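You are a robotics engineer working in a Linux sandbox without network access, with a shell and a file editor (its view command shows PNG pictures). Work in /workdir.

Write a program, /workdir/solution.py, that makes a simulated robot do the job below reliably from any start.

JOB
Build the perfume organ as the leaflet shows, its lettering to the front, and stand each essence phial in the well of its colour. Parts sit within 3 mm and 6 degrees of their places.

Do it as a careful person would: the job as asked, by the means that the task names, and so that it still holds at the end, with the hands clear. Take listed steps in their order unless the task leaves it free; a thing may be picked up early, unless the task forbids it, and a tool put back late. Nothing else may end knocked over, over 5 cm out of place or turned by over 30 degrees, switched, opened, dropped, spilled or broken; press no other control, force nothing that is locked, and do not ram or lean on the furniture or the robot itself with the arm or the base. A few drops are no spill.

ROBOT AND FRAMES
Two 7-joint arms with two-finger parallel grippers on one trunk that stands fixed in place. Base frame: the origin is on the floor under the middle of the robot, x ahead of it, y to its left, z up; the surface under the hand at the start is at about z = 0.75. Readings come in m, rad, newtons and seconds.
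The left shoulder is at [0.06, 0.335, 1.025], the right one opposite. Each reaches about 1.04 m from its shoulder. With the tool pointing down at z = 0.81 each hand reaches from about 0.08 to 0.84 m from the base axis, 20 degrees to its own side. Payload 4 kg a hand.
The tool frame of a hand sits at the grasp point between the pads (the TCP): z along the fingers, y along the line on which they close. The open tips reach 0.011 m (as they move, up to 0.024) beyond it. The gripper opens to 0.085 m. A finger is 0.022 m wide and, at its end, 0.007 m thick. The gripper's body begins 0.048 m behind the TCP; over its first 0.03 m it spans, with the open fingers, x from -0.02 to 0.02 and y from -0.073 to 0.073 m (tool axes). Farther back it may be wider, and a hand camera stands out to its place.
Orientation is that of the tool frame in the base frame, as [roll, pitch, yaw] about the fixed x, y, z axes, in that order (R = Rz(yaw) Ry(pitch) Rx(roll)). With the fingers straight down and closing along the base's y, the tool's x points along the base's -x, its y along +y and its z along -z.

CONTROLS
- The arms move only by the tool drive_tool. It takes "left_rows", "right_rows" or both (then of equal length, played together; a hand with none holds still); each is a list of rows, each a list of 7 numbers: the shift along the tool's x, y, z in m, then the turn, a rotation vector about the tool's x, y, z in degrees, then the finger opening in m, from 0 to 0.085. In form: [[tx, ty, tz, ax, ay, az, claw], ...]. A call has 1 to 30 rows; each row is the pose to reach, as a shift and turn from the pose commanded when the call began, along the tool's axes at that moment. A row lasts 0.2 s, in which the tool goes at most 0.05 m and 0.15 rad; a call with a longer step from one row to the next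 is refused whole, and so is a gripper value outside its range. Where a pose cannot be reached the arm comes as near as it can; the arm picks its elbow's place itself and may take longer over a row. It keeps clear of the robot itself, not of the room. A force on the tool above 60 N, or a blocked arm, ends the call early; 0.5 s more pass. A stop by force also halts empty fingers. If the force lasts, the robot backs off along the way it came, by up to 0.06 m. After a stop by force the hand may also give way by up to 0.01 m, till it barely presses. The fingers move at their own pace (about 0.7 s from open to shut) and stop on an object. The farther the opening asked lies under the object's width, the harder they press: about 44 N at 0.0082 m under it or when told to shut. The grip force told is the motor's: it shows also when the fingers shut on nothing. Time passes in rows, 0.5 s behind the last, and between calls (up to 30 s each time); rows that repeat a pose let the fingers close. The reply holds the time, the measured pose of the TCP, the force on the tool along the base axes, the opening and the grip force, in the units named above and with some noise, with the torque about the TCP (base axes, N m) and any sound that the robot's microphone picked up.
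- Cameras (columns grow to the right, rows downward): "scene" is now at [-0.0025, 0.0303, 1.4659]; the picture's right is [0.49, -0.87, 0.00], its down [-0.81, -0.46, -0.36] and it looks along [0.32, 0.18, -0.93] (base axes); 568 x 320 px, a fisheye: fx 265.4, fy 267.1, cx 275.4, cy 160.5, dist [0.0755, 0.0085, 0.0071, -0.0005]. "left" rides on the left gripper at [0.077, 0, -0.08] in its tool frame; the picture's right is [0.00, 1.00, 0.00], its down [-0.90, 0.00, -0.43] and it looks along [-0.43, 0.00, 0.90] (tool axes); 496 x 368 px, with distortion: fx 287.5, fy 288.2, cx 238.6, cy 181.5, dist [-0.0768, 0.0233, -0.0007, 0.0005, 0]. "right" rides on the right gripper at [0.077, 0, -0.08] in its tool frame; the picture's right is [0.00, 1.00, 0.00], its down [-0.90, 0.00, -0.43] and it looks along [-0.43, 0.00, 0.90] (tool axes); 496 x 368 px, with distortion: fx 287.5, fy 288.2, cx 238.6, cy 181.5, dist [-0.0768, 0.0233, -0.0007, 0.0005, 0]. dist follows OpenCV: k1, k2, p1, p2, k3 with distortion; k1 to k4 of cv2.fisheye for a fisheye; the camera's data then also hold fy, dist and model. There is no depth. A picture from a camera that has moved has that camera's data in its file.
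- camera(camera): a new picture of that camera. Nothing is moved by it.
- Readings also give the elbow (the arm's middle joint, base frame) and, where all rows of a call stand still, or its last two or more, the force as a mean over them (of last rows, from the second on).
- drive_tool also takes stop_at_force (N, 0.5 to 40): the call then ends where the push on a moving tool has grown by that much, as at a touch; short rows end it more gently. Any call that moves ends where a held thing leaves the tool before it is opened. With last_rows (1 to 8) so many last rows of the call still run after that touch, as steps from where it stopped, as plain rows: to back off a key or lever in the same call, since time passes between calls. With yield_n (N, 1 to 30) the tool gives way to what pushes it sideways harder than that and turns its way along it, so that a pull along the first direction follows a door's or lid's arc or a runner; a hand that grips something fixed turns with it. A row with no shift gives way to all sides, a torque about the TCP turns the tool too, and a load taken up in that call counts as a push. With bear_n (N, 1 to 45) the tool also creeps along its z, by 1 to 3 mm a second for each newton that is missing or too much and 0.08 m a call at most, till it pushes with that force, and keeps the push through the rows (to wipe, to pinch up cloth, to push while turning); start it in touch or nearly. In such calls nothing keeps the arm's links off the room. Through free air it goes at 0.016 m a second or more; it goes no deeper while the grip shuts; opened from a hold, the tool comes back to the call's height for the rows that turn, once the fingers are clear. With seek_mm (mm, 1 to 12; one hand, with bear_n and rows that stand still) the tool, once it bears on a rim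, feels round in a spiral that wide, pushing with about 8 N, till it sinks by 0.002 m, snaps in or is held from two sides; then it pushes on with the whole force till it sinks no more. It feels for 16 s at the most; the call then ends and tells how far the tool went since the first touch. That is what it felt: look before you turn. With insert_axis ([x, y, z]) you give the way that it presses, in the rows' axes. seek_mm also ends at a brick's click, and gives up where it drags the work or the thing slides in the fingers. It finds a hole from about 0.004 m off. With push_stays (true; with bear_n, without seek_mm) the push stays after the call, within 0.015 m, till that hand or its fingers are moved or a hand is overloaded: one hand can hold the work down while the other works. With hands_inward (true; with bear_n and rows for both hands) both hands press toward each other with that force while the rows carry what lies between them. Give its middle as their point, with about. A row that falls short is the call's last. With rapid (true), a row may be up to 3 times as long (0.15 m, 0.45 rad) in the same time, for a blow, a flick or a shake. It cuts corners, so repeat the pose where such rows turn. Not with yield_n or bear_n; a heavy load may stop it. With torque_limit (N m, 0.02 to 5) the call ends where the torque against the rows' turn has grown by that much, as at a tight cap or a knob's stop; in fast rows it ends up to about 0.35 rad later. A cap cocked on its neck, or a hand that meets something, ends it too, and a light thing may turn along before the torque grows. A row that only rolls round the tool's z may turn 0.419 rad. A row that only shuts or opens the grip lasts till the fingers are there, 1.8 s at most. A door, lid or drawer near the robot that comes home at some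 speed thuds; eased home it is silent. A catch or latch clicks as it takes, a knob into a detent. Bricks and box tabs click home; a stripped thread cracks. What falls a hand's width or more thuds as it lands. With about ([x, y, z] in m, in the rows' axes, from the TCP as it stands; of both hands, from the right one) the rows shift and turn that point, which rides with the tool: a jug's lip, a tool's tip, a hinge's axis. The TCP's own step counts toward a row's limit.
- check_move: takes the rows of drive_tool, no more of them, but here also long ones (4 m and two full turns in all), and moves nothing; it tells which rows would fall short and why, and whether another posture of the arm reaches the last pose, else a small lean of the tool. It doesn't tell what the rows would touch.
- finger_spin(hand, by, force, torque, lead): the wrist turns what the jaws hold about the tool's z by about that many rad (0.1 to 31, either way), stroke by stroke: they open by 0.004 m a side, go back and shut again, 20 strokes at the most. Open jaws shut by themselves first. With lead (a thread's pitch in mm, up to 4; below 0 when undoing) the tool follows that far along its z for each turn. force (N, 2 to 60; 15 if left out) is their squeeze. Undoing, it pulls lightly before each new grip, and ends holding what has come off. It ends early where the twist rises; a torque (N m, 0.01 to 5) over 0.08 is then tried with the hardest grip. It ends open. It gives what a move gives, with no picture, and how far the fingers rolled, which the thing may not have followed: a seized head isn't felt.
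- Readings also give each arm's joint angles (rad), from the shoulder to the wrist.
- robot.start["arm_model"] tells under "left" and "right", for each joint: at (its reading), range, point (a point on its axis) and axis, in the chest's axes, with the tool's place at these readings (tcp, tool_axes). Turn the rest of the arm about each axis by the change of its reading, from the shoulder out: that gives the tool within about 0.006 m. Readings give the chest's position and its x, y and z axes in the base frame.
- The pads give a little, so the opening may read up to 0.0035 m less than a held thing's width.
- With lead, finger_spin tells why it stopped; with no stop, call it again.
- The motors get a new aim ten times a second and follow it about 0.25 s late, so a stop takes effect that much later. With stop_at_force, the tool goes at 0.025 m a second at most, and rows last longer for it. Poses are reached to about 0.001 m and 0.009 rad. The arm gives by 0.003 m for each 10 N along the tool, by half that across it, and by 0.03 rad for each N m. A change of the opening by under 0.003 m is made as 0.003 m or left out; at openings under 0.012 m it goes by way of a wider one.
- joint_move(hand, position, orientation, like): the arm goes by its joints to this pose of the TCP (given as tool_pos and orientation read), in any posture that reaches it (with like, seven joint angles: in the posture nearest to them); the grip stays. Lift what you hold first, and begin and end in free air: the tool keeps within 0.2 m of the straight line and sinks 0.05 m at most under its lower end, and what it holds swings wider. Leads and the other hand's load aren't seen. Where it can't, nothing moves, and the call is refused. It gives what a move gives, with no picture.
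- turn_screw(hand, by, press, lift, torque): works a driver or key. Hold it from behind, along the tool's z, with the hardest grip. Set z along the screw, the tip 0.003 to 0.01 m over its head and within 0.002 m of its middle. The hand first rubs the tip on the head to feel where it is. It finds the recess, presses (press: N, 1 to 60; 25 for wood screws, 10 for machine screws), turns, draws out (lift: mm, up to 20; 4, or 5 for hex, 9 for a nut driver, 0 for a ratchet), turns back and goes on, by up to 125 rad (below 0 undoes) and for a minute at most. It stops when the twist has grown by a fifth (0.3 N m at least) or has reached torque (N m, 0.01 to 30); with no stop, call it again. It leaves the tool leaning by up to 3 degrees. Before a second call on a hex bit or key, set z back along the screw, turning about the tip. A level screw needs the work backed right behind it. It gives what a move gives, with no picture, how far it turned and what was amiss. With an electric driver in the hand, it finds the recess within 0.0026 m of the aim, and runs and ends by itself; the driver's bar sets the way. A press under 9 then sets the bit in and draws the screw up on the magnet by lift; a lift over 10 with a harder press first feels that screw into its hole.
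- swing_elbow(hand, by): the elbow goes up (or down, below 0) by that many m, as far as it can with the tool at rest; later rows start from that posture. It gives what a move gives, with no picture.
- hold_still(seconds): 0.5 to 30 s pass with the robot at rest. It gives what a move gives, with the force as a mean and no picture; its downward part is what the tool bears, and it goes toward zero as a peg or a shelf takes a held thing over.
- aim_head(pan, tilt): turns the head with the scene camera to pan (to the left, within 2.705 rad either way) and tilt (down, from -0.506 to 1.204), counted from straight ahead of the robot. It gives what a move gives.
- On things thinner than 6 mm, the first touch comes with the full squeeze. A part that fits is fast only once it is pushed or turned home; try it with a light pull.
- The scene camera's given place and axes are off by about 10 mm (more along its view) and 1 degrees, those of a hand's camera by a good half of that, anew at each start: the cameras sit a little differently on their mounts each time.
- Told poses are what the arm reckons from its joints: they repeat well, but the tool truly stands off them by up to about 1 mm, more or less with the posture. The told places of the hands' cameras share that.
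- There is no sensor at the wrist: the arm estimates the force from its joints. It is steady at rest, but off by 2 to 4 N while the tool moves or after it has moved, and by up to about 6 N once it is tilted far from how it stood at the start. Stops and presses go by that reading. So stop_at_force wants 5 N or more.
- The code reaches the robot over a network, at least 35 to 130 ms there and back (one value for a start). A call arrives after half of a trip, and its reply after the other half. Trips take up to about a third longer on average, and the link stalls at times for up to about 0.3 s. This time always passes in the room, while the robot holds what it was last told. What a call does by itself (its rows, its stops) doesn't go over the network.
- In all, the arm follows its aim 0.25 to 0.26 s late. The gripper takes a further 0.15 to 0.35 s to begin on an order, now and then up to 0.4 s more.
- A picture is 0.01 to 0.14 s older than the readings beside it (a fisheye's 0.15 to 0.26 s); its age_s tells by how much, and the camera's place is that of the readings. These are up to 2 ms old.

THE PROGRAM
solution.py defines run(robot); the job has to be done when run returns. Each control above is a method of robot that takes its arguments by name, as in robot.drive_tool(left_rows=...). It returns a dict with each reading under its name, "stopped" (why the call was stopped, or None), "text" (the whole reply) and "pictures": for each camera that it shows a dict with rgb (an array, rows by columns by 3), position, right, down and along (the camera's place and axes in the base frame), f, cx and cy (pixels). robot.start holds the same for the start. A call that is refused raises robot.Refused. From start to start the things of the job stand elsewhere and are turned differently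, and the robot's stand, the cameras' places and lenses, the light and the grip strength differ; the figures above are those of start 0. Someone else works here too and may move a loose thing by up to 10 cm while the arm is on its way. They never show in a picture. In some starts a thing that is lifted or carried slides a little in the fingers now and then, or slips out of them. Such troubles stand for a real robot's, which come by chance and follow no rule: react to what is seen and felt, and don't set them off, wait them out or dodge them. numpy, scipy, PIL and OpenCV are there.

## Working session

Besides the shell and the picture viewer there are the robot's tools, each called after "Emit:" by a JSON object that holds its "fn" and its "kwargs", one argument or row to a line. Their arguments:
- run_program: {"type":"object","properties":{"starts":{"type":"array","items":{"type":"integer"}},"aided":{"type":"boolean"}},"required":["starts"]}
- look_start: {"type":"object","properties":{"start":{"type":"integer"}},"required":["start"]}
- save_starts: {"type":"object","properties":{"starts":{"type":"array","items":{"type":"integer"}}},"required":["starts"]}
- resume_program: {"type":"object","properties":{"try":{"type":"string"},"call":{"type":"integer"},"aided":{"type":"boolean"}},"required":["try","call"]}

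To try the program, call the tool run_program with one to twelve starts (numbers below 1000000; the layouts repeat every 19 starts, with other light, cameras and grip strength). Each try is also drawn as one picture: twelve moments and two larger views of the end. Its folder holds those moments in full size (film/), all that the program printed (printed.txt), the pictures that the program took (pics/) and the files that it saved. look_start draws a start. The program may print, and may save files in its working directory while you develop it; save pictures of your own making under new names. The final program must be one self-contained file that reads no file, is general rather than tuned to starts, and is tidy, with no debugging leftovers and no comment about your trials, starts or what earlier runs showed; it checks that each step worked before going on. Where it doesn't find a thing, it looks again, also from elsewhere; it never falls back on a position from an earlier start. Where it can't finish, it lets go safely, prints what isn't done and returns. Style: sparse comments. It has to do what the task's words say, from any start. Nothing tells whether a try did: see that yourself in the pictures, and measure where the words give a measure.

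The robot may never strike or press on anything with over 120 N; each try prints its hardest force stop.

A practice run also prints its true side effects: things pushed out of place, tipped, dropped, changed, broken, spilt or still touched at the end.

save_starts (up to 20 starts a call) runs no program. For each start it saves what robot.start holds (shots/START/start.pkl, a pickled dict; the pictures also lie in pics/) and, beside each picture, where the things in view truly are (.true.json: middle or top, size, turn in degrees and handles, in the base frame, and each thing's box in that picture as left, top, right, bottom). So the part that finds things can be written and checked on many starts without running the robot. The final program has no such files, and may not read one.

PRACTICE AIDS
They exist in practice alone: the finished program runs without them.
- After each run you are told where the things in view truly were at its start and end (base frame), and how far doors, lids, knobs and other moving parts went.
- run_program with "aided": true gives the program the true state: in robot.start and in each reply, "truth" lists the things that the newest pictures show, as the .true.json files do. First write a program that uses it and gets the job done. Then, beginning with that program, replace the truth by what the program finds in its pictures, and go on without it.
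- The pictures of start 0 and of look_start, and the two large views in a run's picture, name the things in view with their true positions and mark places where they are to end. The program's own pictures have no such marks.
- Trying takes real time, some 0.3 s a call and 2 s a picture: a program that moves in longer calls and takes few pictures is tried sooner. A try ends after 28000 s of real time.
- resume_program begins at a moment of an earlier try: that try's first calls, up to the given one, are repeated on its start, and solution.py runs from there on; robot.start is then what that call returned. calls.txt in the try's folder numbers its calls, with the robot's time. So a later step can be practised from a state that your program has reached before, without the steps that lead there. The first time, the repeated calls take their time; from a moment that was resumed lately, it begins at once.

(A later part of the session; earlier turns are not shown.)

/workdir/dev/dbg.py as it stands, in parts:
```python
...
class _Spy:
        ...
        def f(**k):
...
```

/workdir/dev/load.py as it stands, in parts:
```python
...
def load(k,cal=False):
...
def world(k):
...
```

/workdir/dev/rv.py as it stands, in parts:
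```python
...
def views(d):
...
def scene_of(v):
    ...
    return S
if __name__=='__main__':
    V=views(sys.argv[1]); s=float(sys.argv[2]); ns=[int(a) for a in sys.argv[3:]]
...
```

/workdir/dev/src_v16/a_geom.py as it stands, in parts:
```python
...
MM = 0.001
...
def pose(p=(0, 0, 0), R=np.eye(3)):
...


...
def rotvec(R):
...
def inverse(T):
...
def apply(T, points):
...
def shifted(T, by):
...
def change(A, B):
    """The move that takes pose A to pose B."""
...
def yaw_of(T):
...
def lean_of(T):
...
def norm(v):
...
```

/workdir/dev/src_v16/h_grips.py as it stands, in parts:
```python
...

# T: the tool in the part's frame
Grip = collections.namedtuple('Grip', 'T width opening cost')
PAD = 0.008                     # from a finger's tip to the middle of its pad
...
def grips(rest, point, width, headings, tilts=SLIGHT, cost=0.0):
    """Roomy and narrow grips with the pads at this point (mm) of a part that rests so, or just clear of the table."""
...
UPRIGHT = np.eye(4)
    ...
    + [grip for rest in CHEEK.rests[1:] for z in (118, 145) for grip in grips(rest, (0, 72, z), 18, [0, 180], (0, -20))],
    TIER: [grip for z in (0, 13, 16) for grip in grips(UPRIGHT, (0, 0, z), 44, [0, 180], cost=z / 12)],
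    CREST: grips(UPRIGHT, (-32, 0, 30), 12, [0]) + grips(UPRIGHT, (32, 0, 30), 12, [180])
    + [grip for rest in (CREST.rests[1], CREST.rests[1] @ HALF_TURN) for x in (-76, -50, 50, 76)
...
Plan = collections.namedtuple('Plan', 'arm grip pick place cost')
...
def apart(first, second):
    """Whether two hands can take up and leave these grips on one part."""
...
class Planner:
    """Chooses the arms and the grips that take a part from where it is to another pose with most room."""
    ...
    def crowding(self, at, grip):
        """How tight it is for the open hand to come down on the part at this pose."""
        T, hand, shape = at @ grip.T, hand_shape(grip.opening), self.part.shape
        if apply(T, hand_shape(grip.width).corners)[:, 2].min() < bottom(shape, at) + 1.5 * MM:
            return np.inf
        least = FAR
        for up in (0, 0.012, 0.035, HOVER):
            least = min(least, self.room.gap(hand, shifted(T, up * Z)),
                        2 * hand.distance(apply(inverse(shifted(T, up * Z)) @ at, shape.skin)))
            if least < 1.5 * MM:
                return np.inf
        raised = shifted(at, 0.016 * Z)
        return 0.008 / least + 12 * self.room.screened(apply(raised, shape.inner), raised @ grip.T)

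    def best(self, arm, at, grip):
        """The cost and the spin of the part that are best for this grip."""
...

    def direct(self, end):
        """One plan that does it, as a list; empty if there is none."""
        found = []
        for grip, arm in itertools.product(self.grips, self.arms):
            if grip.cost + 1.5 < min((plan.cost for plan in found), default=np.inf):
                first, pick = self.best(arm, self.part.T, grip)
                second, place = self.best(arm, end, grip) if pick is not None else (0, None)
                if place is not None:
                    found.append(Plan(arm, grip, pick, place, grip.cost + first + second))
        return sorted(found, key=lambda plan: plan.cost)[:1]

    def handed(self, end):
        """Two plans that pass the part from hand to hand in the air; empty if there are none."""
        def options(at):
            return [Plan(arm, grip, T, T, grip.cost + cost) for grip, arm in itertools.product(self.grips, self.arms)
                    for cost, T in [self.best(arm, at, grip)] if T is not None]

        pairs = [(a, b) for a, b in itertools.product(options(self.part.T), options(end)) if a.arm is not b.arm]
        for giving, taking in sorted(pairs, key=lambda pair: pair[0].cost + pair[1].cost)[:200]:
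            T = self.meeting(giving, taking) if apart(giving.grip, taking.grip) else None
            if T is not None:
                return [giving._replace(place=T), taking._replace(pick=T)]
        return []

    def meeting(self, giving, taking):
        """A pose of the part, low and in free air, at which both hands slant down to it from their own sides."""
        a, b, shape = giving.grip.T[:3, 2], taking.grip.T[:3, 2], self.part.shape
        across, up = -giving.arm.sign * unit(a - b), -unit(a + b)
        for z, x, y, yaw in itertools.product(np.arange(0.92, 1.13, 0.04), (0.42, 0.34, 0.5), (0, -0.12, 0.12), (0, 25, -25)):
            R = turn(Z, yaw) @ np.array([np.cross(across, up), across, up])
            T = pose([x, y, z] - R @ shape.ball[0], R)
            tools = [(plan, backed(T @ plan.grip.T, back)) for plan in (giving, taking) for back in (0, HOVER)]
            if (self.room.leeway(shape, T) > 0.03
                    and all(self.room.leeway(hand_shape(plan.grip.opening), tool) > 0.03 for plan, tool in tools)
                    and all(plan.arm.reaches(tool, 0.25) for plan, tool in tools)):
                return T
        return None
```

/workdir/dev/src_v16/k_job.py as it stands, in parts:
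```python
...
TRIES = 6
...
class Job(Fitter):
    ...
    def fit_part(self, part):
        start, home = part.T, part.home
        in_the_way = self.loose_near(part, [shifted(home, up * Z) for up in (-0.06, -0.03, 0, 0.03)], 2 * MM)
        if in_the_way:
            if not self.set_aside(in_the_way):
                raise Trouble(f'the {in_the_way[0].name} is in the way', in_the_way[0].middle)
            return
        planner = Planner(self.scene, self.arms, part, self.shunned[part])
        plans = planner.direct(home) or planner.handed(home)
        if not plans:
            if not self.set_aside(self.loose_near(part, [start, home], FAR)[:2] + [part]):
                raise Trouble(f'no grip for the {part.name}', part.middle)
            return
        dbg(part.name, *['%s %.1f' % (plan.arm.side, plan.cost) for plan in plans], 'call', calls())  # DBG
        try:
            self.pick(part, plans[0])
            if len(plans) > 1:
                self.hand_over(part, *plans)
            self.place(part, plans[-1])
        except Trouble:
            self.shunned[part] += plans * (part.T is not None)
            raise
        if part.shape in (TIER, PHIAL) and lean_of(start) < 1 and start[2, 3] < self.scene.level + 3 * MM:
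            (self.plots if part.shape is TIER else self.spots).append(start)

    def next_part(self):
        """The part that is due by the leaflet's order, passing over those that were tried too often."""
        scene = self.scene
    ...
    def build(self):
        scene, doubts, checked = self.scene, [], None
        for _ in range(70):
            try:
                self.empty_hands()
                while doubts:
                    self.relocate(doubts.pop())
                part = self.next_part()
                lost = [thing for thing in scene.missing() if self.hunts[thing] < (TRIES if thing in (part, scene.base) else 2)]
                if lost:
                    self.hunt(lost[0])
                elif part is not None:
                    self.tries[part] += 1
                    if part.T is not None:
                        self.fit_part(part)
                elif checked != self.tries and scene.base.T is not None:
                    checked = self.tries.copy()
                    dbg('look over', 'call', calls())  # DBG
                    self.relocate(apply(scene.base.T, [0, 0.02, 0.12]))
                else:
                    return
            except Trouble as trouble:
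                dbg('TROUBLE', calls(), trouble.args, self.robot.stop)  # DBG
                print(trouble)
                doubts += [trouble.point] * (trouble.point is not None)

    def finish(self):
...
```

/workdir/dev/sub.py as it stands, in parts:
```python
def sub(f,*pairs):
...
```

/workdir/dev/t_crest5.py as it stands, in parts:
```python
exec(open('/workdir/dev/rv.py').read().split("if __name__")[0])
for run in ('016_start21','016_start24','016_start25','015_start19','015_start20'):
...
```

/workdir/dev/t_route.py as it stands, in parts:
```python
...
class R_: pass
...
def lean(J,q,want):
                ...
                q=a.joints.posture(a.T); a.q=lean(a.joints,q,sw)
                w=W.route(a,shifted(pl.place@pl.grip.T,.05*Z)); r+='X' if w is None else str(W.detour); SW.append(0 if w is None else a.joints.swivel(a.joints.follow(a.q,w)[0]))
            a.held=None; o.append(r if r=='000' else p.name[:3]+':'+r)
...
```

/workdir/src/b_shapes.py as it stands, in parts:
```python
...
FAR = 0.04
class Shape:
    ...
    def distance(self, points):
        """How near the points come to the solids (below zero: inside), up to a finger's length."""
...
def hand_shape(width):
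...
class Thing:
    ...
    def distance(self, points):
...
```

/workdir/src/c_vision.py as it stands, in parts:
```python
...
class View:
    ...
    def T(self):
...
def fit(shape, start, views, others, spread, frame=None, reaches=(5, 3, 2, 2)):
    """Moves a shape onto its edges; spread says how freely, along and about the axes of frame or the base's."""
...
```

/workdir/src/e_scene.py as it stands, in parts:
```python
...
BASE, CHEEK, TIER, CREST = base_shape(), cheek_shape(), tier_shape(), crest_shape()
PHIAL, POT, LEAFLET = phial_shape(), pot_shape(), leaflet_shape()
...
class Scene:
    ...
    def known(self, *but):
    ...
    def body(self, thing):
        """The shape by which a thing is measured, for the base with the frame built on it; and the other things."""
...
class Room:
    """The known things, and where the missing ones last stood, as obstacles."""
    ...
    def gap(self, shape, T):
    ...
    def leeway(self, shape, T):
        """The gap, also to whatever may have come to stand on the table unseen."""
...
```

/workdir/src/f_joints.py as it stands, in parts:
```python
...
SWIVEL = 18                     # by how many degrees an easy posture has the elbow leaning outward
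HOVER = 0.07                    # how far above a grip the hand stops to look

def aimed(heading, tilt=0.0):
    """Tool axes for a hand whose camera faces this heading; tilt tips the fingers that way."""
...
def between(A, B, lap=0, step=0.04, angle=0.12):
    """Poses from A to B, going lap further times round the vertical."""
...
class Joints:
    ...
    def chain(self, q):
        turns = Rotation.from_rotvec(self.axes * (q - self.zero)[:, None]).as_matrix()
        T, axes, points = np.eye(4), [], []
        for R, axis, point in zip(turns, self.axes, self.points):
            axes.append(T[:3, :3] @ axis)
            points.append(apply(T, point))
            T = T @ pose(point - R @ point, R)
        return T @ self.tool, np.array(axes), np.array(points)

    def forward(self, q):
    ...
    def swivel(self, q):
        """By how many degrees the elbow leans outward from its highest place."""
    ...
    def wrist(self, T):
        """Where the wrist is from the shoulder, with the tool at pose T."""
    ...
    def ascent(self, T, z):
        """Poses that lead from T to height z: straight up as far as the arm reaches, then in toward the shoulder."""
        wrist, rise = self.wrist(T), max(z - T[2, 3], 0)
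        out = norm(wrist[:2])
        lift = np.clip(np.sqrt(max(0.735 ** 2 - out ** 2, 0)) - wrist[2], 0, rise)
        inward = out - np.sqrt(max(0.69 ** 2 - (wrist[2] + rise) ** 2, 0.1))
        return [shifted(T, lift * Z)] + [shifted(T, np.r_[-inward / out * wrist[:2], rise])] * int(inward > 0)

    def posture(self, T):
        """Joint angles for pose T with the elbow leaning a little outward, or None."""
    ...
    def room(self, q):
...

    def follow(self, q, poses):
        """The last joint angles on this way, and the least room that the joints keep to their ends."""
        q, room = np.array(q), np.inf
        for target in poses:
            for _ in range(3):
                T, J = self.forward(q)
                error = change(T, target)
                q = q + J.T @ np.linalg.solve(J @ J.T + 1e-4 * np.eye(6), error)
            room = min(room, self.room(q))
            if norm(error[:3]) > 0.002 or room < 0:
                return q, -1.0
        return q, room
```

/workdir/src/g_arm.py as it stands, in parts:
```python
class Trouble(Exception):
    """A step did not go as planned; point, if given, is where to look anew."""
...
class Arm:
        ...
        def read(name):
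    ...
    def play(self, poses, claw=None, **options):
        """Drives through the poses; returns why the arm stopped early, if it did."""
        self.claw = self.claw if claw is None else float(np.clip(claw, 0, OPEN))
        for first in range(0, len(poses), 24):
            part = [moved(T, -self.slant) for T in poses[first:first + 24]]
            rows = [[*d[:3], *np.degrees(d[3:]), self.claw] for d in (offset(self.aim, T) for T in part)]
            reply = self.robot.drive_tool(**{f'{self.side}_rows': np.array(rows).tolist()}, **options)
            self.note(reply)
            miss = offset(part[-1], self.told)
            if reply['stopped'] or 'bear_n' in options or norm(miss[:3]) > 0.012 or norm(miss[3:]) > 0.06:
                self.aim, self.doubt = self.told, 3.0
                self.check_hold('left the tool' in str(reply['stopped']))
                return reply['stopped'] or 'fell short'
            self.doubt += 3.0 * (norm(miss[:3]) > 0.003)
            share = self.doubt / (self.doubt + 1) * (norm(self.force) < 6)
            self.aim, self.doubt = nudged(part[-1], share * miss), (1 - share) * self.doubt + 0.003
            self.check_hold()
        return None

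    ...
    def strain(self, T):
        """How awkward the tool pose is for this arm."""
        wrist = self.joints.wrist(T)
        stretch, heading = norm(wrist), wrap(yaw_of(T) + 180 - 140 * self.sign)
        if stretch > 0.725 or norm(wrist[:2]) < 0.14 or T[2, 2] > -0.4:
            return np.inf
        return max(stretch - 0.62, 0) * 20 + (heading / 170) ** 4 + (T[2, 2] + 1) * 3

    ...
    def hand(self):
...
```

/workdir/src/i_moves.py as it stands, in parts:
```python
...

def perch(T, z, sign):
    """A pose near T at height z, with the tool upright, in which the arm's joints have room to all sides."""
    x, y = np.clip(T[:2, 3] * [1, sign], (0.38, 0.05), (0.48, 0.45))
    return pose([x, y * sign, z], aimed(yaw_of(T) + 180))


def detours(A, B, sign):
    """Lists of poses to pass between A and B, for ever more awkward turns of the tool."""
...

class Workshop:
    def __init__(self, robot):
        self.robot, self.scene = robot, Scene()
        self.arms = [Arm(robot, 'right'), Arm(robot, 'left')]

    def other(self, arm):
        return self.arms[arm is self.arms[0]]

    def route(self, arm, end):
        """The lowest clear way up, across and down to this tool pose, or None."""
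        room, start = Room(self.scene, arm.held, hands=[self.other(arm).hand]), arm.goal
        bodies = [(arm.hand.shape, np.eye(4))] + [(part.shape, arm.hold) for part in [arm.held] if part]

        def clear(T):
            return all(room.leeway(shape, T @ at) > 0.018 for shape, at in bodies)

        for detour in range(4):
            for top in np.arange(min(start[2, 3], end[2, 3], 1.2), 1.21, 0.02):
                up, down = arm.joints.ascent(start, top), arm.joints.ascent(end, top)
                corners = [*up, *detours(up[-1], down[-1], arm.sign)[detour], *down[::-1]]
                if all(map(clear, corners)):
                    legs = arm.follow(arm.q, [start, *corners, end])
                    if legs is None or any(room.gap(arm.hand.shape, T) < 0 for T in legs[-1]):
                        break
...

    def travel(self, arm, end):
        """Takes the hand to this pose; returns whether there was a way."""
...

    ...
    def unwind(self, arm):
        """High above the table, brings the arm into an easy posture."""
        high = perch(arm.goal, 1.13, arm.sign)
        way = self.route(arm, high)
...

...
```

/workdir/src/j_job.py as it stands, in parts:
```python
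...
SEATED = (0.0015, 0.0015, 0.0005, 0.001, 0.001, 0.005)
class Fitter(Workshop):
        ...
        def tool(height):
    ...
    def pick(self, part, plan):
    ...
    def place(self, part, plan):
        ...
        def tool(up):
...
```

```bash
cd /workdir && cat > dev/t_x.py <<'E'
exec(open('/workdir/dev/t_route.py').read().split('for k in')[0])
for k,name,sw in ((22,'orange phial',18),(22,'white phial',18),(42,'cream tier',18),(44,'strip pot',40)):
    S=world(k); rb=R_(); rb.start=pickle.load(open(f'shots/{k%19}/start.pkl','rb')); W=Workshop(rb); W.scene=S; S.level=S.base.T[2,3]
    for p in S.parts:
        if p.name==name: break
        p.T=p.home
    pl=Planner(S,W.arms,p).direct(p.home)[0]; a=pl.arm; room=Room(S,p)
    A=shifted(pl.pick@pl.grip.T,.03*Z); B=shifted(pl.place@pl.grip.T,.05*Z)
    print(k,name,a.side,*['%s h%.0f t%.0f q%s %.3f'%(T[:3,3],yaw_of(T)+180,180-lean_of(T),a.joints.posture(T),norm(a.joints.wrist(T))) for T in (A,B)],sep='\n  ')
    q0=lean(a.joints,a.joints.posture(A),sw)
    clear=lambda T: min(room.leeway(hand_shape(pl.grip.width),T),room.leeway(p.shape,T@inverse(pl.grip.T)))
    for top in (0.98,1.02,1.06,1.1):
        u,dn=a.joints.ascent(A,top),a.joints.ascent(B,top)
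        for d in (0,2):
            c=[A,*u,*detours(u[-1],dn[-1],a.sign)[d],*dn[::-1],B]; q=q0; cl=np.array([clear(T) for T in c[1:-1]])*1000
            for i,(P,Q) in enumerate(zip(c,c[1:])):
                r=[a.joints.follow(q,between(P,Q,lap)) for lap in (0,1,-1)]; ok=[x for x in r if x[1]>.06]
                if not ok: print('   ',top,d,cl.round(),'leg',i,'of',len(c)-1,r[0][0],'%.2f'%r[0][1],'swivel %.0f'%a.joints.swivel(r[0][0])); break
                q=ok[0][0]
            else: print('   ',top,d,cl.round(),'ok',q,'swivel %.0f'%a.joints.swivel(q))
E
python3 dev/t_x.py
```

```text
22
  orange phial
  left
  [ 0.56 -0.15  0.86] h146 t0 q[ 0.7   1.17 -0.29  0.5   0.27  1.49 -0.26] 0.713
  [0.65 0.09 0.98] h88 t0 q[ 0.27  0.9  -0.34  0.72  0.27  1.56  1.12] 0.686
    0.98 0 [40. 40. 12.] leg 0 of 4 [ 0.76  1.23 -0.28  0.07  0.27  1.85 -0.19] 0.03 swivel 31
    0.98 2 [40. 40. 30. 12.] leg 0 of 5 [ 0.76  1.23 -0.28  0.07  0.27  1.85 -0.19] 0.03 swivel 31
    1.02 0 [40. 40. 11. 16.] leg 0 of 5 [ 0.76  1.23 -0.28  0.07  0.27  1.85 -0.19] 0.03 swivel 31
    1.02 2 [40. 40. 40. 11. 16.] leg 0 of 6 [ 0.76  1.23 -0.28  0.07  0.27  1.85 -0.19] 0.03 swivel 31
    1.06 0 [40. 40. 16. 22.] leg 0 of 5 [ 0.76  1.23 -0.28  0.07  0.27  1.85 -0.19] 0.03 swivel 31
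    1.06 2 [40. 40. 40. 16. 22.] leg 0 of 6 [ 0.76  1.23 -0.28  0.07  0.27  1.85 -0.19] 0.03 swivel 31
    1.1 0 [40. 40. 40. 40.] leg 0 of 5 [ 0.76  1.23 -0.28  0.07  0.27  1.85 -0.19] 0.03 swivel 31
    1.1 2 [40. 40. 40. 40. 40.] leg 0 of 6 [ 0.76  1.23 -0.28  0.07  0.27  1.85 -0.19] 0.03 swivel 31
22
  white phial
  left
  [ 0.43 -0.21  0.86] h270 t15 q[ 0.71  0.89 -0.38  1.2   0.18  0.88 -2.6 ] 0.610
  [0.6  0.09 0.98] h88 t15 q[ 0.41  0.86 -0.36  0.82  0.48  1.64  0.94] 0.671
    0.98 0 [40. 12.] ok [ 0.28  0.94 -0.78  0.81  0.79  1.74  0.81] swivel 38
    0.98 2 [40. 35. 12.] ok [ 0.25  0.98 -0.93  0.81  0.91  1.79  0.77] swivel 46
    1.02 0 [40. 16.] leg 1 of 3 [ 0.75  0.62 -0.23  1.12  0.13  1.15 -3.12] -1.00 swivel 10
    1.02 2 [40. 40. 16.] ok [ 0.25  0.97 -0.9   0.81  0.89  1.78  0.77] swivel 45
    1.06 0 [40. 18. 23.] leg 1 of 4 [ 0.75  0.6  -0.25  1.03  0.13  1.27 -3.12] -1.00 swivel 10
    1.06 2 [40. 40. 18. 23.] leg 3 of 5 [ 0.35  0.94 -0.85  0.52  0.89  1.98  0.93] 0.06 swivel 45
    1.1 0 [40. 40. 40. 40.] leg 2 of 5 [ 0.74  0.56 -0.26  0.97  0.13  1.36 -3.12] -1.00 swivel 11
    1.1 2 [40. 40. 40. 40. 40.] leg 3 of 6 [ 0.29  0.82 -0.87  0.66  0.82  2.    0.89] 0.04 swivel 42
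42
  cream tier
  right
  [0.28 0.33 0.81] h272 t15 q[ 1.05  1.   -0.35  1.1   0.26  0.84  0.24] 0.633
  [0.43 0.05 0.93] h272 t15 q[ 0.33  0.58 -0.53  1.58  0.11  0.88  0.78] 0.523
    0.98 0 [40. 13.] ok [ 0.35  0.57 -0.5   1.58  0.09  0.88  0.8 ] swivel 17
    0.98 2 [40. 33. 13.] ok [ 0.4   0.56 -0.42  1.58  0.02  0.87  0.85] swivel 14
    1.02 0 [40. 40.] ok [ 0.36  0.57 -0.48  1.58  0.07  0.87  0.81] swivel 16
    1.02 2 [40. 40. 40.] ok [ 0.42  0.55 -0.39  1.58  0.    0.87  0.87] swivel 13
    1.06 0 [40. 40. 40.] ok [ 0.37  0.57 -0.46  1.58  0.06  0.87  0.82] swivel 16
    1.06 2 [40. 40. 40. 40.] ok [ 0.43  0.55 -0.37  1.58 -0.01  0.87  0.88] swivel 12
    1.1 0 [40. 40. 40.] ok [ 0.38  0.56 -0.45  1.58  0.05  0.87  0.83] swivel 15
    1.1 2 [40. 40. 40. 40.] ok [ 0.44  0.55 -0.36  1.58 -0.02  0.87  0.89] swivel 12
44
  strip pot
  right
  [ 0.7  -0.22  0.82] h210 t0 q[ 0.05  1.05 -0.33  0.92  0.31  1.21  0.19] 0.653
  [0.46 0.11 0.86] h274 t0 q[ 0.64  0.87 -0.38  1.18  0.32  1.14  0.61] 0.604
    0.98 0 [40. 40. 40.] ok [ 0.43  1.03 -0.95  1.17  0.81  1.31  0.33] swivel 46
    0.98 2 [40. 40. -6. 40.] ok [ 0.42  1.04 -0.98  1.17  0.84  1.32  0.31] swivel 48
    1.02 0 [40. 40. 40.] ok [ 0.43  1.03 -0.95  1.17  0.8   1.31  0.33] swivel 46
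    1.02 2 [40. 40.  6. 40.] ok [ 0.42  1.04 -0.98  1.17  0.83  1.32  0.31] swivel 48
    1.06 0 [40. 40. 40.] leg 0 of 4 [ 0.19  1.11 -0.71 -0.04  0.72  2.06  0.36] -1.00 swivel -169
    1.06 2 [40. 40. 40. 40.] leg 0 of 5 [ 0.19  1.11 -0.71 -0.04  0.72  2.06  0.36] -1.00 swivel -169
    1.1 0 [40. 40. 40. 40.] leg 0 of 5 [ 0.14  1.03 -0.76  0.13  0.71  2.01  0.28] -1.00 swivel 48
    1.1 2 [40. 40. 40. 40. 40.] leg 0 of 6 [ 0.14  1.03 -0.76  0.13  0.71  2.01  0.28] -1.00 swivel 48
```

```bash
cd /workdir && python3 - <<'E'
exec(open('/workdir/dev/sub.py').read())
sub('f_joints.py',"0.735 ** 2","0.728 ** 2","0.69 ** 2","0.675 ** 2")
sub('g_arm.py',"        if stretch > 0.725 or","        if stretch > 0.722 or",
"return max(stretch - 0.62, 0) * 20 + (heading","return np.interp(stretch, (0.62, 0.69, 0.722), (0, 1.4, 4.5)) + (heading")
sub('dev/t_x.py',"((22,'orange phial',18),(22,'white phial',18),(42,'cream tier',18),(44,'strip pot',40))","((42,'crest',18),(22,'orange phial',18))","pl=Planner(S,W.arms,p).direct(p.home)[0]","P=Planner(S,W.arms,p); pl=(P.direct(p.home) or P.handed(p.home))[0]")
E
python3 dev/t_x.py
```

```text
42
  crest
  left
  [0.57 0.25 0.8 ] h89 t0 q[-0.1   0.81 -0.42  1.58  0.4   0.85  1.11] 0.519
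  [0.49 0.09 1.04] h325 t47 q[-0.2   0.65 -0.47  1.38 -0.53  1.4  -2.5 ] 0.562
    0.98 0 [40. 40.] leg 1 of 3 [-0.61  0.95 -1.41  1.49  0.23  1.15  3.06] -1.00 swivel 62
    0.98 2 [40. 40. 40.] leg 2 of 4 [ 0.18  0.59  0.18  1.4  -0.83  1.59 -2.27] 0.04 swivel -6
    1.02 0 [40. 40.] leg 1 of 3 [-0.61  0.91 -1.36  1.48  0.17  1.15  3.1 ] -1.00 swivel 59
    1.02 2 [40. 40. 40.] leg 2 of 4 [ 0.16  0.59  0.16  1.4  -0.82  1.59 -2.28] 0.02 swivel -5
    1.06 0 [40. 40.] leg 1 of 3 [-0.63  0.79 -1.3   1.48  0.07  1.14  3.09] -1.00 swivel 51
    1.06 2 [40. 40. 40.] leg 2 of 4 [ 0.41  0.77  0.01  0.78 -0.08  2.06 -1.48] -1.00 swivel 1
    1.1 0 [40. 40.] leg 1 of 3 [-0.64  0.66 -1.23  1.43 -0.04  1.19  3.07] -1.00 swivel 44
    1.1 2 [40. 40. 40.] leg 2 of 4 [ 0.44  0.67 -0.07  0.78  0.1   2.04 -1.16] -1.00 swivel 4
22
  orange phial
  right
  [ 0.56 -0.16  0.85] h206 t30 q[-0.11  0.59 -0.55  2.06  1.45  0.2  -1.2 ] 0.390
  [0.65 0.08 0.98] h268 t30 q[ 0.3   0.92 -0.35  0.81 -0.19  1.18  1.1 ] 0.679
    0.98 0 [40. 14. 12.] ok [ 0.08  1.16 -1.35  0.79  0.8   1.29  0.69] swivel 71
    0.98 2 [40. 40. 14. 12.] ok [ 0.09  1.16 -1.33  0.79  0.78  1.29  0.7 ] swivel 70
    1.02 0 [40. 25. 16.] ok [ 0.09  1.16 -1.34  0.79  0.79  1.29  0.7 ] swivel 70
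    1.02 2 [40. 40. 25. 16.] ok [ 0.09  1.16 -1.33  0.79  0.78  1.29  0.7 ] swivel 70
    1.06 0 [40. 38. 24.] ok [ 0.09  1.16 -1.33  0.79  0.78  1.29  0.7 ] swivel 70
    1.06 2 [40. 40. 38. 24.] ok [ 0.09  1.16 -1.32  0.79  0.78  1.29  0.7 ] swivel 70
    1.1 0 [40. 40. 40.] ok [ 0.09  1.16 -1.32  0.79  0.77  1.28  0.7 ] swivel 69
    1.1 2 [40. 40. 40. 40.] ok [ 0.09  1.16 -1.32  0.79  0.77  1.28  0.7 ] swivel 69
```

```bash
cd /workdir && python3 - <<'E'
exec(open('/workdir/dev/sub.py').read())
s=open('src/i_moves.py').read()
a=s.index('def perch('); b=s.index('class Workshop:'); s=s[:a]+s[b:]
a=s.index('    def route('); b=s.index('    def travel(')
s=s[:a]+'''    def route(self, arm, end):
        room = Room(self.scene, arm.held, hands=[self.other(arm).hand])
        bodies = [(arm.hand.shape, np.eye(4))] + [(part.shape, arm.hold) for part in [arm.held] if part]
        return route(room, bodies, arm.joints, arm.q, arm.goal, end)

'''+s[b:]
s=s.replace("high = perch(arm.goal, 1.13, arm.sign)","high = arm.joints.perch(arm.goal, 1.13)")
open('src/i_moves.py','w').write(s)
s=open('src/g_arm.py').read(); s=s[:s.index('\n    def follow(')]+'\n'; open('src/g_arm.py','w').write(s)
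s=open('src/f_joints.py').read().rstrip('\n')+'''

    def legs(self, q, corners):
        """The legs of a way through the corner poses that the joints can follow, or None."""
        legs = []
        for A, B in zip(corners, corners[1:]):
            for lap in (0, 1, -1) if norm(rotvec(inverse(A) @ B)) > 0.1 else (0,):
                leg = between(A, B, lap)
                end, room = self.follow(q, leg)
                if room > 0.06:
                    break
            else:
                return None
            legs, q = legs + [leg], end
        return legs

    def perch(self, T, z):
        """A pose near T at height z, with the tool upright, in which the joints have room to all sides."""
        x, y = np.clip(T[:2, 3] * [1, self.sign], (0.38, 0.05), (0.48, 0.45))
        return pose([x, y * self.sign, z], aimed(yaw_of(T) + 180))

    def detours(self, A, B):
        """Lists of poses to pass between A and B, for ever more awkward turns of the tool."""
        half = between(A, B, step=norm(B[:3, 3] - A[:3, 3]) / 1.5 + MM, angle=10)[0]
        inner = shifted(half, X * (0.42 - half[0, 3] + 0.3 * half[0, 2]))
        hub = pose(self.perch(half, half[2, 3])[:3, 3], aimed(EASY * self.sign))
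        return [], [inner], [hub], [self.perch(A, A[2, 3]), hub, self.perch(B, B[2, 3])]


def route(room, bodies, joints, q, start, end):
    """The lowest clear way up, across and down for the hand and its load (shapes and their poses on the tool)."""
    def clear(T):
        return all(room.leeway(shape, T @ at) > 0.018 for shape, at in bodies)

    for detour in range(4):
        for top in np.arange(min(start[2, 3], end[2, 3], 1.2), 1.21, 0.02):
            up, down = joints.ascent(start, top), joints.ascent(end, top)
            corners = [*up, *joints.detours(up[-1], down[-1])[detour], *down[::-1]]
            if all(map(clear, corners)):
                legs = joints.legs(q, [start, *corners, end])
                if legs is None or any(room.gap(bodies[0][0], T) < 0 for T in legs[-1]):
                    break
                if all(clear(T) for leg in legs[1:-1] for T in leg):
                    route.detour = detour  # DBG
                    return [T for leg in legs for T in leg]
    return None

'''
open('src/f_joints.py','w').write(s)
sub('f_joints.py',"HOVER = 0.07  ","EASY = 140                      # the left hand's heading in the middle of its wrist's range\nHOVER = 0.07  ")
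sub('g_arm.py',"180 - 140 * self.sign","180 - EASY * self.sign")
sub('h_grips.py',
"""Grip = collections.namedtuple('Grip', 'T width opening cost')""","""Grip = collections.namedtuple('Grip', 'T width opening cost sunk', defaults=[False])""",
"# T: the tool in the part's frame","# T: the tool in the part's frame; sunk: the fingers go into the part's own wells",
"""for grip in grips(UPRIGHT, (0, 0, z), 44, [0, 180], cost=z / 12)],""","""for grip in grips(UPRIGHT, (0, 0, z), 44, [0, 180], cost=z / 12)]
    + [grip._replace(sunk=True) for grip in grips(UPRIGHT, (0, 0, 15.5), 36.2, [90, -90], [0], 4)[1::2]],""",
"""            least = min(least, self.room.gap(hand, shifted(T, up * Z)),
                        2 * hand.distance(apply(inverse(shifted(T, up * Z)) @ at, shape.skin)))
""","""            own = FAR if grip.sunk else hand.distance(apply(inverse(shifted(T, up * Z)) @ at, shape.skin))
            least = min(least, self.room.gap(hand, shifted(T, up * Z)), 2 * own)
""",
"""    def direct(self, end):
        \"\"\"One plan that does it, as a list; empty if there is none.\"\"\"
        found = []
        for grip, arm in itertools.product(self.grips, self.arms):
            if grip.cost + 1.5 < min((plan.cost for plan in found), default=np.inf):
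                first, pick = self.best(arm, self.part.T, grip)
                second, place = self.best(arm, end, grip) if pick is not None else (0, None)
                if place is not None:
                    found.append(Plan(arm, grip, pick, place, grip.cost + first + second))
        return sorted(found, key=lambda plan: plan.cost)[:1]
""","""    def passable(self, plan):
        start, end = (shifted(T @ plan.grip.T, 0.04 * Z) for T in (plan.pick, plan.place))
        bodies = [(hand_shape(plan.grip.width), np.eye(4)), (self.part.shape, inverse(plan.grip.T))]
        q = plan.arm.joints.posture(start)
        return q is not None and route(self.room, bodies, plan.arm.joints, q, start, end) is not None

    def direct(self, end):
        \"\"\"One plan that does it, as a list; empty if there is none.\"\"\"
        found, least = [], np.inf
        for grip, arm in itertools.product(self.grips, self.arms):
            if grip.cost + 1.5 < least:
                first, pick = self.best(arm, self.part.T, grip)
                second, place = self.best(arm, end, grip) if pick is not None else (np.inf, None)
                plan = Plan(arm, grip, pick, place, grip.cost + first + second)
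                if plan.cost < least and self.passable(plan):
                    found, least = [plan], plan.cost
        return found
""",
"""            T = self.meeting(giving, taking) if apart(giving.grip, taking.grip) else None
            if T is not None:
                return [giving._replace(place=T), taking._replace(pick=T)]
""","""            for T in itertools.islice(self.meetings(giving, taking), 3 * apart(giving.grip, taking.grip)):
                plans = [giving._replace(place=T), taking._replace(pick=T)]
                if all(map(self.passable, plans)):
                    return plans
""",
"""    def meeting(self, giving, taking):
        \"\"\"A pose of the part, low and in free air, at which both hands slant down to it from their own sides.\"\"\"
""","""    def meetings(self, giving, taking):
        \"\"\"Poses of the part, low and in free air, at which both hands slant down to it from their own sides.\"\"\"
""",
"""                return T
        return None""","""                yield T""")
sub('dev/t_route.py',"str(W.detour)","str(route.detour)")
E
(timeout 560 python3 dev/t_route.py 19 22 30 39 40 42 44 46 & timeout 560 python3 dev/t_route.py 47 48 50 51 52 54 56; wait)
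```

```text
47 28s [-4. 18. 39.] [19. 59. 84.]
19 32s yel:00X [-2. 20.  0.] [18. 61. 85.]
48 38s lef:002 yel:112 gre:122 [-17.   2.  14.] [19. 68. 88.]
22 44s rig:222 [-29.  -5.  11.] [43. 70. 83.]
50 29s [-3.  1. 11.] [21. 62. 94.]
30 24s [-3. 19. 35.] [12. 47. 64.]
51 27s gre:100 [-5. 17. 38.] [21. 57. 81.]
39 26s [-26.   1.  14.] [21. 65. 88.]
40 31s [-2. 20. 37.] [19. 60. 79.]
52 44s lef:X33 yel:222 gre:122 [-32. -10.  11.] [32. 66. 82.]
42 37s cre:3X0 cre:020 [-31. -56. -50.] [17. 60. 96.]
54 29s [-2. 22. 35.] [18. 62. 87.]
44 31s [-2. 20. 38.] [11. 44. 64.]
56 30s [ -5.   5. -40.] [17. 61. 80.]
46 40s gre:X00 yel:122 gre:122 ora:022 [-35. -10.   9.] [21. 56. 83.]
```

```bash
cd /workdir && python3 - <<'E'
exec(open('/workdir/dev/sub.py').read())
sub('g_arm.py',
"""            reply = self.robot.drive_tool(**{f'{self.side}_rows': np.array(rows).tolist()}, **options)
""","""            try:
                reply = self.robot.drive_tool(**{f'{self.side}_rows': np.array(rows).tolist()}, **options)
            except self.robot.Refused as refusal:
                raise Trouble(f'a move of the {self.side} arm was refused: {refusal}') from None
""")
sub('k_job.py',
"""        if part.shape in (TIER, PHIAL) and lean_of(start) < 1 and start[2, 3] < self.scene.level + 3 * MM:
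            (self.plots if part.shape is TIER else self.spots).append(start)
""","",
"""        try:
            self.pick(part, plans[0])
""","""        if part.shape in (TIER, PHIAL) and lean_of(start) < 1 and start[2, 3] < self.scene.level + 3 * MM:
            (self.plots if part.shape is TIER else self.spots).append(start)
        try:
            self.pick(part, plans[0])
""",
"""        scene, doubts, checked = self.scene, [], None
        for _ in range(70):
            try:""","""        scene, doubts, checked, troubles = self.scene, [], None, collections.Counter()
        while max(troubles.values(), default=0) <= TRIES:
            try:""",
"""                print(trouble)
                doubts +=""","""                print(trouble)
                troubles[str(trouble)] += 1
                doubts +=""")
E
dev/mk.sh dev/dbg.py; cat > dev/t_x.py <<'E'
exec(open('/workdir/dev/rv.py').read().split("if __name__")[0])
V=views('runs/016_start25')
for v in V:
    if v.label.endswith('place') and v.n>40 and v.n<100:
        S=scene_of(v); held=[p for p in S.parts if p.name==v.e['held']][0]
        for p in S.parts:
            if p.shape in (CHEEK,TIER) and p is not held and norm(change(p.T,p.home)[:3])<.008: p.T=p.home
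        sh,o=S.body(S.base); f=fit(sh,S.base.T,[v],o,SEATED); g=fit(BASE,S.base.T,[v],S.known(S.base),SEATED)
        print(v.n,v.label,'%.2f %d'%(f.support,f.count),f.T[:3,3]*1000,'%.2f'%yaw_of(f.T),'| %.2f %d'%(g.support,g.count),g.T[:3,3]*1000,'%.2f'%yaw_of(g.T),'held',(inverse(f.T@held.seat)@held.T)[:3,3]*1000)
E
python3 dev/t_x.py
```

```text
43 green tier place 0.93 65 [466.11  20.49 759.51] -176.45 | 0.93 65 [466.11  20.49 759.51] -176.45 held [ 0.39 -0.01 37.07]
44 green tier place 0.97 60 [465.95  20.06 759.52] -176.47 | 0.97 60 [465.95  20.06 759.52] -176.47 held [-0.89  0.07 16.11]
45 green tier place 0.95 66 [465.9   20.38 759.51] -176.48 | 0.97 64 [465.9   20.38 759.52] -176.48 held [-0.74  0.67 37.16]
46 green tier place 1.00 54 [466.12  19.93 759.67] -176.49 | 1.00 54 [466.12  19.93 759.67] -176.49 held [ 0.94 -0.28 15.44]
51 pink tier place 0.98 166 [466.45  19.83 759.61] -176.43 | 0.99 68 [466.17  19.8  759.8 ] -176.37 held [ 0.74 -0.49 36.77]
52 pink tier place 0.91 174 [466.32  19.92 759.47] -176.45 | 0.97 63 [465.93  19.77 759.81] -176.44 held [ 0.19  0.47 16.99]
57 cream tier place 0.97 302 [466.6   19.81 759.23] -176.49 | 1.00 44 [466.24  19.52 759.79] -176.45 held [ 3.18  0.23 37.95]
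58 cream tier place 0.95 269 [466.25  19.73 759.05] -176.51 | 0.98 40 [466.09  19.08 759.77] -176.44 held [ 0.19  0.3  16.39]
63 crest place 0.91 584 [466.37  19.2  759.15] -176.38 | 0.98 52 [464.56  19.27 759.75] -176.36 held [ 0.19 -0.4  38.61]
64 crest place 0.91 560 [466.84  19.13 759.26] -176.35 | 1.00 48 [464.84  19.09 759.76] -176.37 held [ 2.4  -0.98 16.94]
65 crest place 0.91 593 [466.43  19.31 759.38] -176.35 | 1.00 52 [464.61  19.47 759.79] -176.36 held [ 2.31  0.7  37.3 ]
66 crest place 0.92 563 [466.41  19.21 759.19] -176.34 | 1.00 48 [464.53  19.19 759.78] -176.36 held [ 1.42 -0.71 16.8 ]
67 crest place 0.93 578 [467.59  18.26 759.32] -176.11 | 1.00 48 [465.73  18.46 759.78] -176.42 held [ 3.96 -0.98 36.84]
68 crest place 0.92 563 [466.83  19.08 758.93] -176.13 | 1.00 48 [464.77  19.07 759.81] -176.37 held [ 1.57  0.52 16.99]
69 crest place 0.92 578 [466.57  18.7  759.12] -176.03 | 0.98 50 [464.5   19.15 759.82] -176.36 held [ 3.24 -0.31 37.51]
70 crest place 0.91 553 [466.7   18.76 759.14] -176.04 | 1.00 48 [464.58  19.06 759.84] -176.36 held [ 1.95 -1.63 15.9 ]
88 crest place 0.92 546 [467.08  18.67 758.64] -176.22 | 1.00 48 [465.01  18.79 759.85] -176.38 held [ 4.01 -0.73 37.54]
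89 crest place 0.91 541 [467.    18.55 758.81] -175.95 | 1.00 44 [464.58  18.63 759.83] -176.36 held [ 2.86 -0.88 16.78]
90 crest place 0.93 553 [467.13  18.7  759.16] -175.97 | 1.00 48 [464.94  19.05 759.91] -176.38 held [ 2.61  0.64 37.24]
91 crest place 0.92 535 [466.76  18.69 758.88] -175.95 | 1.00 44 [464.44  18.81 759.89] -176.35 held [ 2.51 -1.01 16.61]
92 crest place 0.90 551 [467.03  18.72 758.67] -176.01 | 1.00 48 [464.48  18.83 759.91] -176.35 held [ 3.2  -0.18 38.84]
93 crest place 0.90 552 [466.92  18.67 758.59] -176.05 | 1.00 44 [464.27  18.72 759.9 ] -176.34 held [ 3.66 -0.16 16.57]
94 crest place 0.91 543 [466.96  18.2  758.61] -176.01 | 1.00 48 [464.3   18.41 759.9 ] -176.34 held [ 3.8 -0.2 38.6]
95 crest place 0.91 538 [467.12  18.5  758.52] -176.03 | 1.00 44 [464.4   18.52 759.92] -176.35 held [ 3.16 -0.29 16.83]
```

Emit:
{"fn": "run_program", "kwargs": {
  "starts": [23,25,26,27]
}}

```text
start 23: the program ran to its end; ended at 1080 s after 573 calls; force stops 0; side effects: none; picture: runs/021_start23/film.png
truly, at the start (base frame, m): organ base middle [0.371, 0.049, 0.77], turned -88.0 degrees; stepped cheek middle [0.47, -0.265, 0.845], turned -178.0 degrees; stepped cheek middle [0.522, -0.263, 0.845], turned -178.0 degrees; green tier middle [0.351, 0.339, 0.767], turned -88.0 degrees; brown essence phial middle [0.357, -0.323, 0.788], turned -67.0 degrees; black essence phial middle [0.297, -0.266, 0.788], turned -132.0 degrees; teal essence phial middle [0.411, -0.203, 0.788], turned -41.0 degrees; grey essence phial middle [0.351, -0.146, 0.788], turned -106.0 degrees; pink tier middle [0.427, 0.342, 0.767], turned -88.0 degrees; red essence phial middle [0.293, -0.149, 0.788], turned -158.0 degrees; purple essence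 phial middle [0.415, -0.321, 0.788], turned -15.0 degrees; pink essence phial middle [0.353, -0.205, 0.788], turned -93.0 degrees; blue essence phial middle [0.299, -0.325, 0.788], turned -119.0 degrees; cream tier middle [0.275, 0.336, 0.767], turned -88.0 degrees; yellow essence phial middle [0.427, -0.25, 0.788], turned 33.0 degrees; green essence phial middle [0.355, -0.264, 0.788], turned -80.0 degrees
truly, at the end (base frame, m): organ base middle [0.371, 0.049, 0.77], turned -88.0 degrees; stepped cheek middle [0.396, -0.062, 0.859], turned -88.0 degrees; stepped cheek middle [0.387, 0.162, 0.859], turned -88.0 degrees; green tier middle [0.335, 0.048, 0.801], turned -88.0 degrees; brown essence phial middle [0.332, 0.122, 0.826], turned 55.0 degrees; black essence phial middle [0.334, 0.073, 0.826], turned -10.0 degrees; teal essence phial middle [0.336, 0.024, 0.826], turned 86.0 degrees; grey essence phial middle [0.337, -0.027, 0.826], turned 132.0 degrees; pink tier middle [0.383, 0.05, 0.833], turned -88.0 degrees; red essence phial middle [0.38, 0.125, 0.858], turned 86.0 degrees; purple essence phial middle [0.383, 0.075, 0.858], turned 107.0 degrees; pink essence phial middle [0.384, 0.026, 0.858], turned 28.0 degrees; blue essence phial middle [0.386, -0.024, 0.858], turned 154.0 degrees; cream tier middle [0.431, 0.052, 0.865], turned -88.0 degrees; yellow essence phial middle [0.429, 0.127, 0.89], turned 122.0 degrees; green essence phial middle [0.43, 0.077, 0.89], turned 42.0 degrees
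the fingers meet something at the crest
the crest is not where it was
The perfume organ is built and filled.
calls 573 sim 1079.9 pics 173 real 901

start 25: the program ran to its end; ended at 801 s after 468 calls; force stops 0; side effects: none; picture: runs/021_start25/film.png
truly, at the start (base frame, m): organ base middle [0.467, 0.02, 0.77], turned -176.0 degrees; stepped cheek middle [0.576, -0.318, 0.845], turned -180.0 degrees; stepped cheek middle [0.628, -0.318, 0.845], turned -180.0 degrees; green tier middle [0.48, 0.325, 0.767], turned -95.0 degrees; brown essence phial middle [0.461, -0.372, 0.788], turned -69.0 degrees; black essence phial middle [0.392, -0.297, 0.788], turned -2.0 degrees; teal essence phial middle [0.519, -0.254, 0.788], turned -43.0 degrees; grey essence phial middle [0.461, -0.195, 0.788], turned -108.0 degrees; pink tier middle [0.555, 0.29, 0.767], turned -90.0 degrees; red essence phial middle [0.403, -0.195, 0.788], turned -160.0 degrees; purple essence phial middle [0.519, -0.372, 0.788], turned -17.0 degrees; pink essence phial middle [0.461, -0.254, 0.788], turned -95.0 degrees; blue essence phial middle [0.406, -0.39, 0.788], turned 65.0 degrees; cream tier middle [0.403, 0.29, 0.767], turned -90.0 degrees; yellow essence phial middle [0.519, -0.313, 0.788], turned -30.0 degrees; green essence phial middle [0.461, -0.313, 0.788], turned -82.0 degrees
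truly, at the end (base frame, m): organ base middle [0.467, 0.02, 0.77], turned -176.0 degrees; stepped cheek middle [0.581, 0.008, 0.859], turned -176.0 degrees; stepped cheek middle [0.357, -0.008, 0.859], turned -176.0 degrees; green tier middle [0.465, 0.057, 0.801], turned -176.0 degrees; brown essence phial middle [0.54, 0.063, 0.826], turned -5.0 degrees; black essence phial middle [0.49, 0.059, 0.826], turned 62.0 degrees; teal essence phial middle [0.441, 0.056, 0.826], turned 25.0 degrees; grey essence phial middle [0.391, 0.053, 0.826], turned -47.0 degrees; pink tier middle [0.469, 0.009, 0.833], turned -176.0 degrees; red essence phial middle [0.543, 0.015, 0.858], turned -96.0 degrees; purple essence phial middle [0.493, 0.011, 0.858], turned 47.0 degrees; pink essence phial middle [0.443, 0.008, 0.858], turned -33.0 degrees; blue essence phial middle [0.394, 0.004, 0.858], turned 129.0 degrees; cream tier middle [0.472, -0.039, 0.865], turned -176.0 degrees; yellow essence phial middle [0.547, -0.034, 0.89], turned 34.0 degrees; green essence phial middle [0.497, -0.037, 0.89], turned -18.0 degrees
The perfume organ is built and filled.
calls 468 sim 801.4 pics 148 real 699

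start 26: the program ran to its end; ended at 892 s after 483 calls; force stops 0; side effects: none; picture: runs/021_start26/film.png
truly, at the start (base frame, m): organ base middle [0.488, 0.1, 0.77], turned -90.0 degrees; stepped cheek middle [0.576, -0.218, 0.845], turned 180.0 degrees; stepped cheek middle [0.628, -0.218, 0.845], turned 180.0 degrees; green tier middle [0.479, 0.39, 0.767], turned -90.0 degrees; brown essence phial middle [0.456, -0.288, 0.788], turned 96.0 degrees; black essence phial middle [0.403, -0.213, 0.788], turned -134.0 degrees; teal essence phial middle [0.519, -0.154, 0.788], turned -43.0 degrees; grey essence phial middle [0.461, -0.095, 0.788], turned -108.0 degrees; pink tier middle [0.555, 0.39, 0.767], turned -90.0 degrees; red essence phial middle [0.403, -0.095, 0.788], turned -160.0 degrees; purple essence phial middle [0.519, -0.272, 0.788], turned -17.0 degrees; pink essence phial middle [0.458, -0.17, 0.788], turned 177.0 degrees; blue essence phial middle [0.403, -0.272, 0.788], turned -121.0 degrees; cream tier middle [0.37, 0.399, 0.767], turned -99.0 degrees; yellow essence phial middle [0.519, -0.213, 0.788], turned -30.0 degrees; green essence phial middle [0.461, -0.213, 0.788], turned -82.0 degrees
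truly, at the end (base frame, m): organ base middle [0.488, 0.1, 0.77], turned -90.0 degrees; stepped cheek middle [0.509, -0.012, 0.859], turned -90.0 degrees; stepped cheek middle [0.509, 0.212, 0.859], turned -90.0 degrees; green tier middle [0.452, 0.1, 0.801], turned -90.0 degrees; brown essence phial middle [0.451, 0.176, 0.826], turned 67.0 degrees; black essence phial middle [0.452, 0.127, 0.826], turned -166.0 degrees; teal essence phial middle [0.451, 0.076, 0.826], turned 112.0 degrees; grey essence phial middle [0.451, 0.025, 0.826], turned 108.0 degrees; pink tier middle [0.499, 0.1, 0.833], turned -90.0 degrees; red essence phial middle [0.499, 0.175, 0.858], turned 49.0 degrees; purple essence phial middle [0.5, 0.125, 0.858], turned -49.0 degrees; pink essence phial middle [0.5, 0.074, 0.858], turned 146.0 degrees; blue essence phial middle [0.499, 0.025, 0.858], turned 30.0 degrees; cream tier middle [0.547, 0.099, 0.865], turned -90.0 degrees; yellow essence phial middle [0.547, 0.174, 0.89], turned 60.0 degrees; green essence phial middle [0.546, 0.125, 0.89], turned -19.0 degrees
The perfume organ is built and filled.
calls 483 sim 892.2 pics 148 real 738

start 27: the program ran to its end; ended at 1217 s after 665 calls; force stops 0; side effects: none; picture: runs/021_start27/film.png
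truly, at the start (base frame, m): organ base middle [0.488, 0.1, 0.77], turned -90.0 degrees; stepped cheek middle [0.576, -0.218, 0.845], turned -180.0 degrees; stepped cheek middle [0.628, -0.218, 0.845], turned -180.0 degrees; green tier middle [0.494, 0.395, 0.767], turned -90.0 degrees; brown essence phial middle [0.464, -0.289, 0.788], turned -139.0 degrees; black essence phial middle [0.403, -0.213, 0.788], turned -134.0 degrees; teal essence phial middle [0.519, -0.154, 0.788], turned -43.0 degrees; grey essence phial middle [0.461, -0.095, 0.788], turned -108.0 degrees; pink tier middle [0.555, 0.39, 0.767], turned -90.0 degrees; red essence phial middle [0.403, -0.095, 0.788], turned -160.0 degrees; purple essence phial middle [0.519, -0.272, 0.788], turned -17.0 degrees; pink essence phial middle [0.461, -0.154, 0.788], turned -95.0 degrees; blue essence phial middle [0.403, -0.272, 0.788], turned -121.0 degrees; cream tier middle [0.403, 0.39, 0.767], turned -90.0 degrees; yellow essence phial middle [0.519, -0.213, 0.788], turned -30.0 degrees; green essence phial middle [0.461, -0.213, 0.788], turned -82.0 degrees
truly, at the end (base frame, m): organ base middle [0.488, 0.1, 0.77], turned -90.0 degrees; stepped cheek middle [0.508, -0.012, 0.859], turned -90.0 degrees; stepped cheek middle [0.508, 0.213, 0.859], turned -90.0 degrees; green tier middle [0.494, 0.397, 0.767], turned -89.0 degrees; brown essence phial middle [0.464, -0.289, 0.788], turned -139.0 degrees; black essence phial middle [0.403, -0.213, 0.788], turned -134.0 degrees; teal essence phial middle [0.519, -0.154, 0.788], turned -43.0 degrees; grey essence phial middle [0.461, -0.095, 0.788], turned -108.0 degrees; pink tier middle [0.555, 0.392, 0.767], turned -90.0 degrees; red essence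 phial middle [0.403, -0.095, 0.788], turned -160.0 degrees; purple essence phial middle [0.519, -0.272, 0.788], turned -17.0 degrees; pink essence phial middle [0.461, -0.154, 0.788], turned -95.0 degrees; blue essence phial middle [0.403, -0.272, 0.788], turned -121.0 degrees; cream tier middle [0.547, 0.1, 0.865], turned -90.0 degrees; yellow essence phial middle [0.546, 0.175, 0.89], turned 60.0 degrees; green essence phial middle [0.547, 0.125, 0.89], turned 12.0 degrees
the green tier is not in the fingers
the green tier is not in the fingers
the green tier is not in the fingers
the green tier is not in the fingers
the green tier is not in the fingers
the green tier is not in the fingers
the pink tier is not in the fingers
the pink tier is not in the fingers
the pink tier is not in the fingers
the pink tier is not in the fingers
the pink tier is not in the fingers
the pink tier is not in the fingers
Not in place: green tier, pink tier, red phial, purple phial, pink phial, blue phial, brown phial, black phial, teal phial, grey phial
calls 665 sim 1216.7 pics 212 real 917
```

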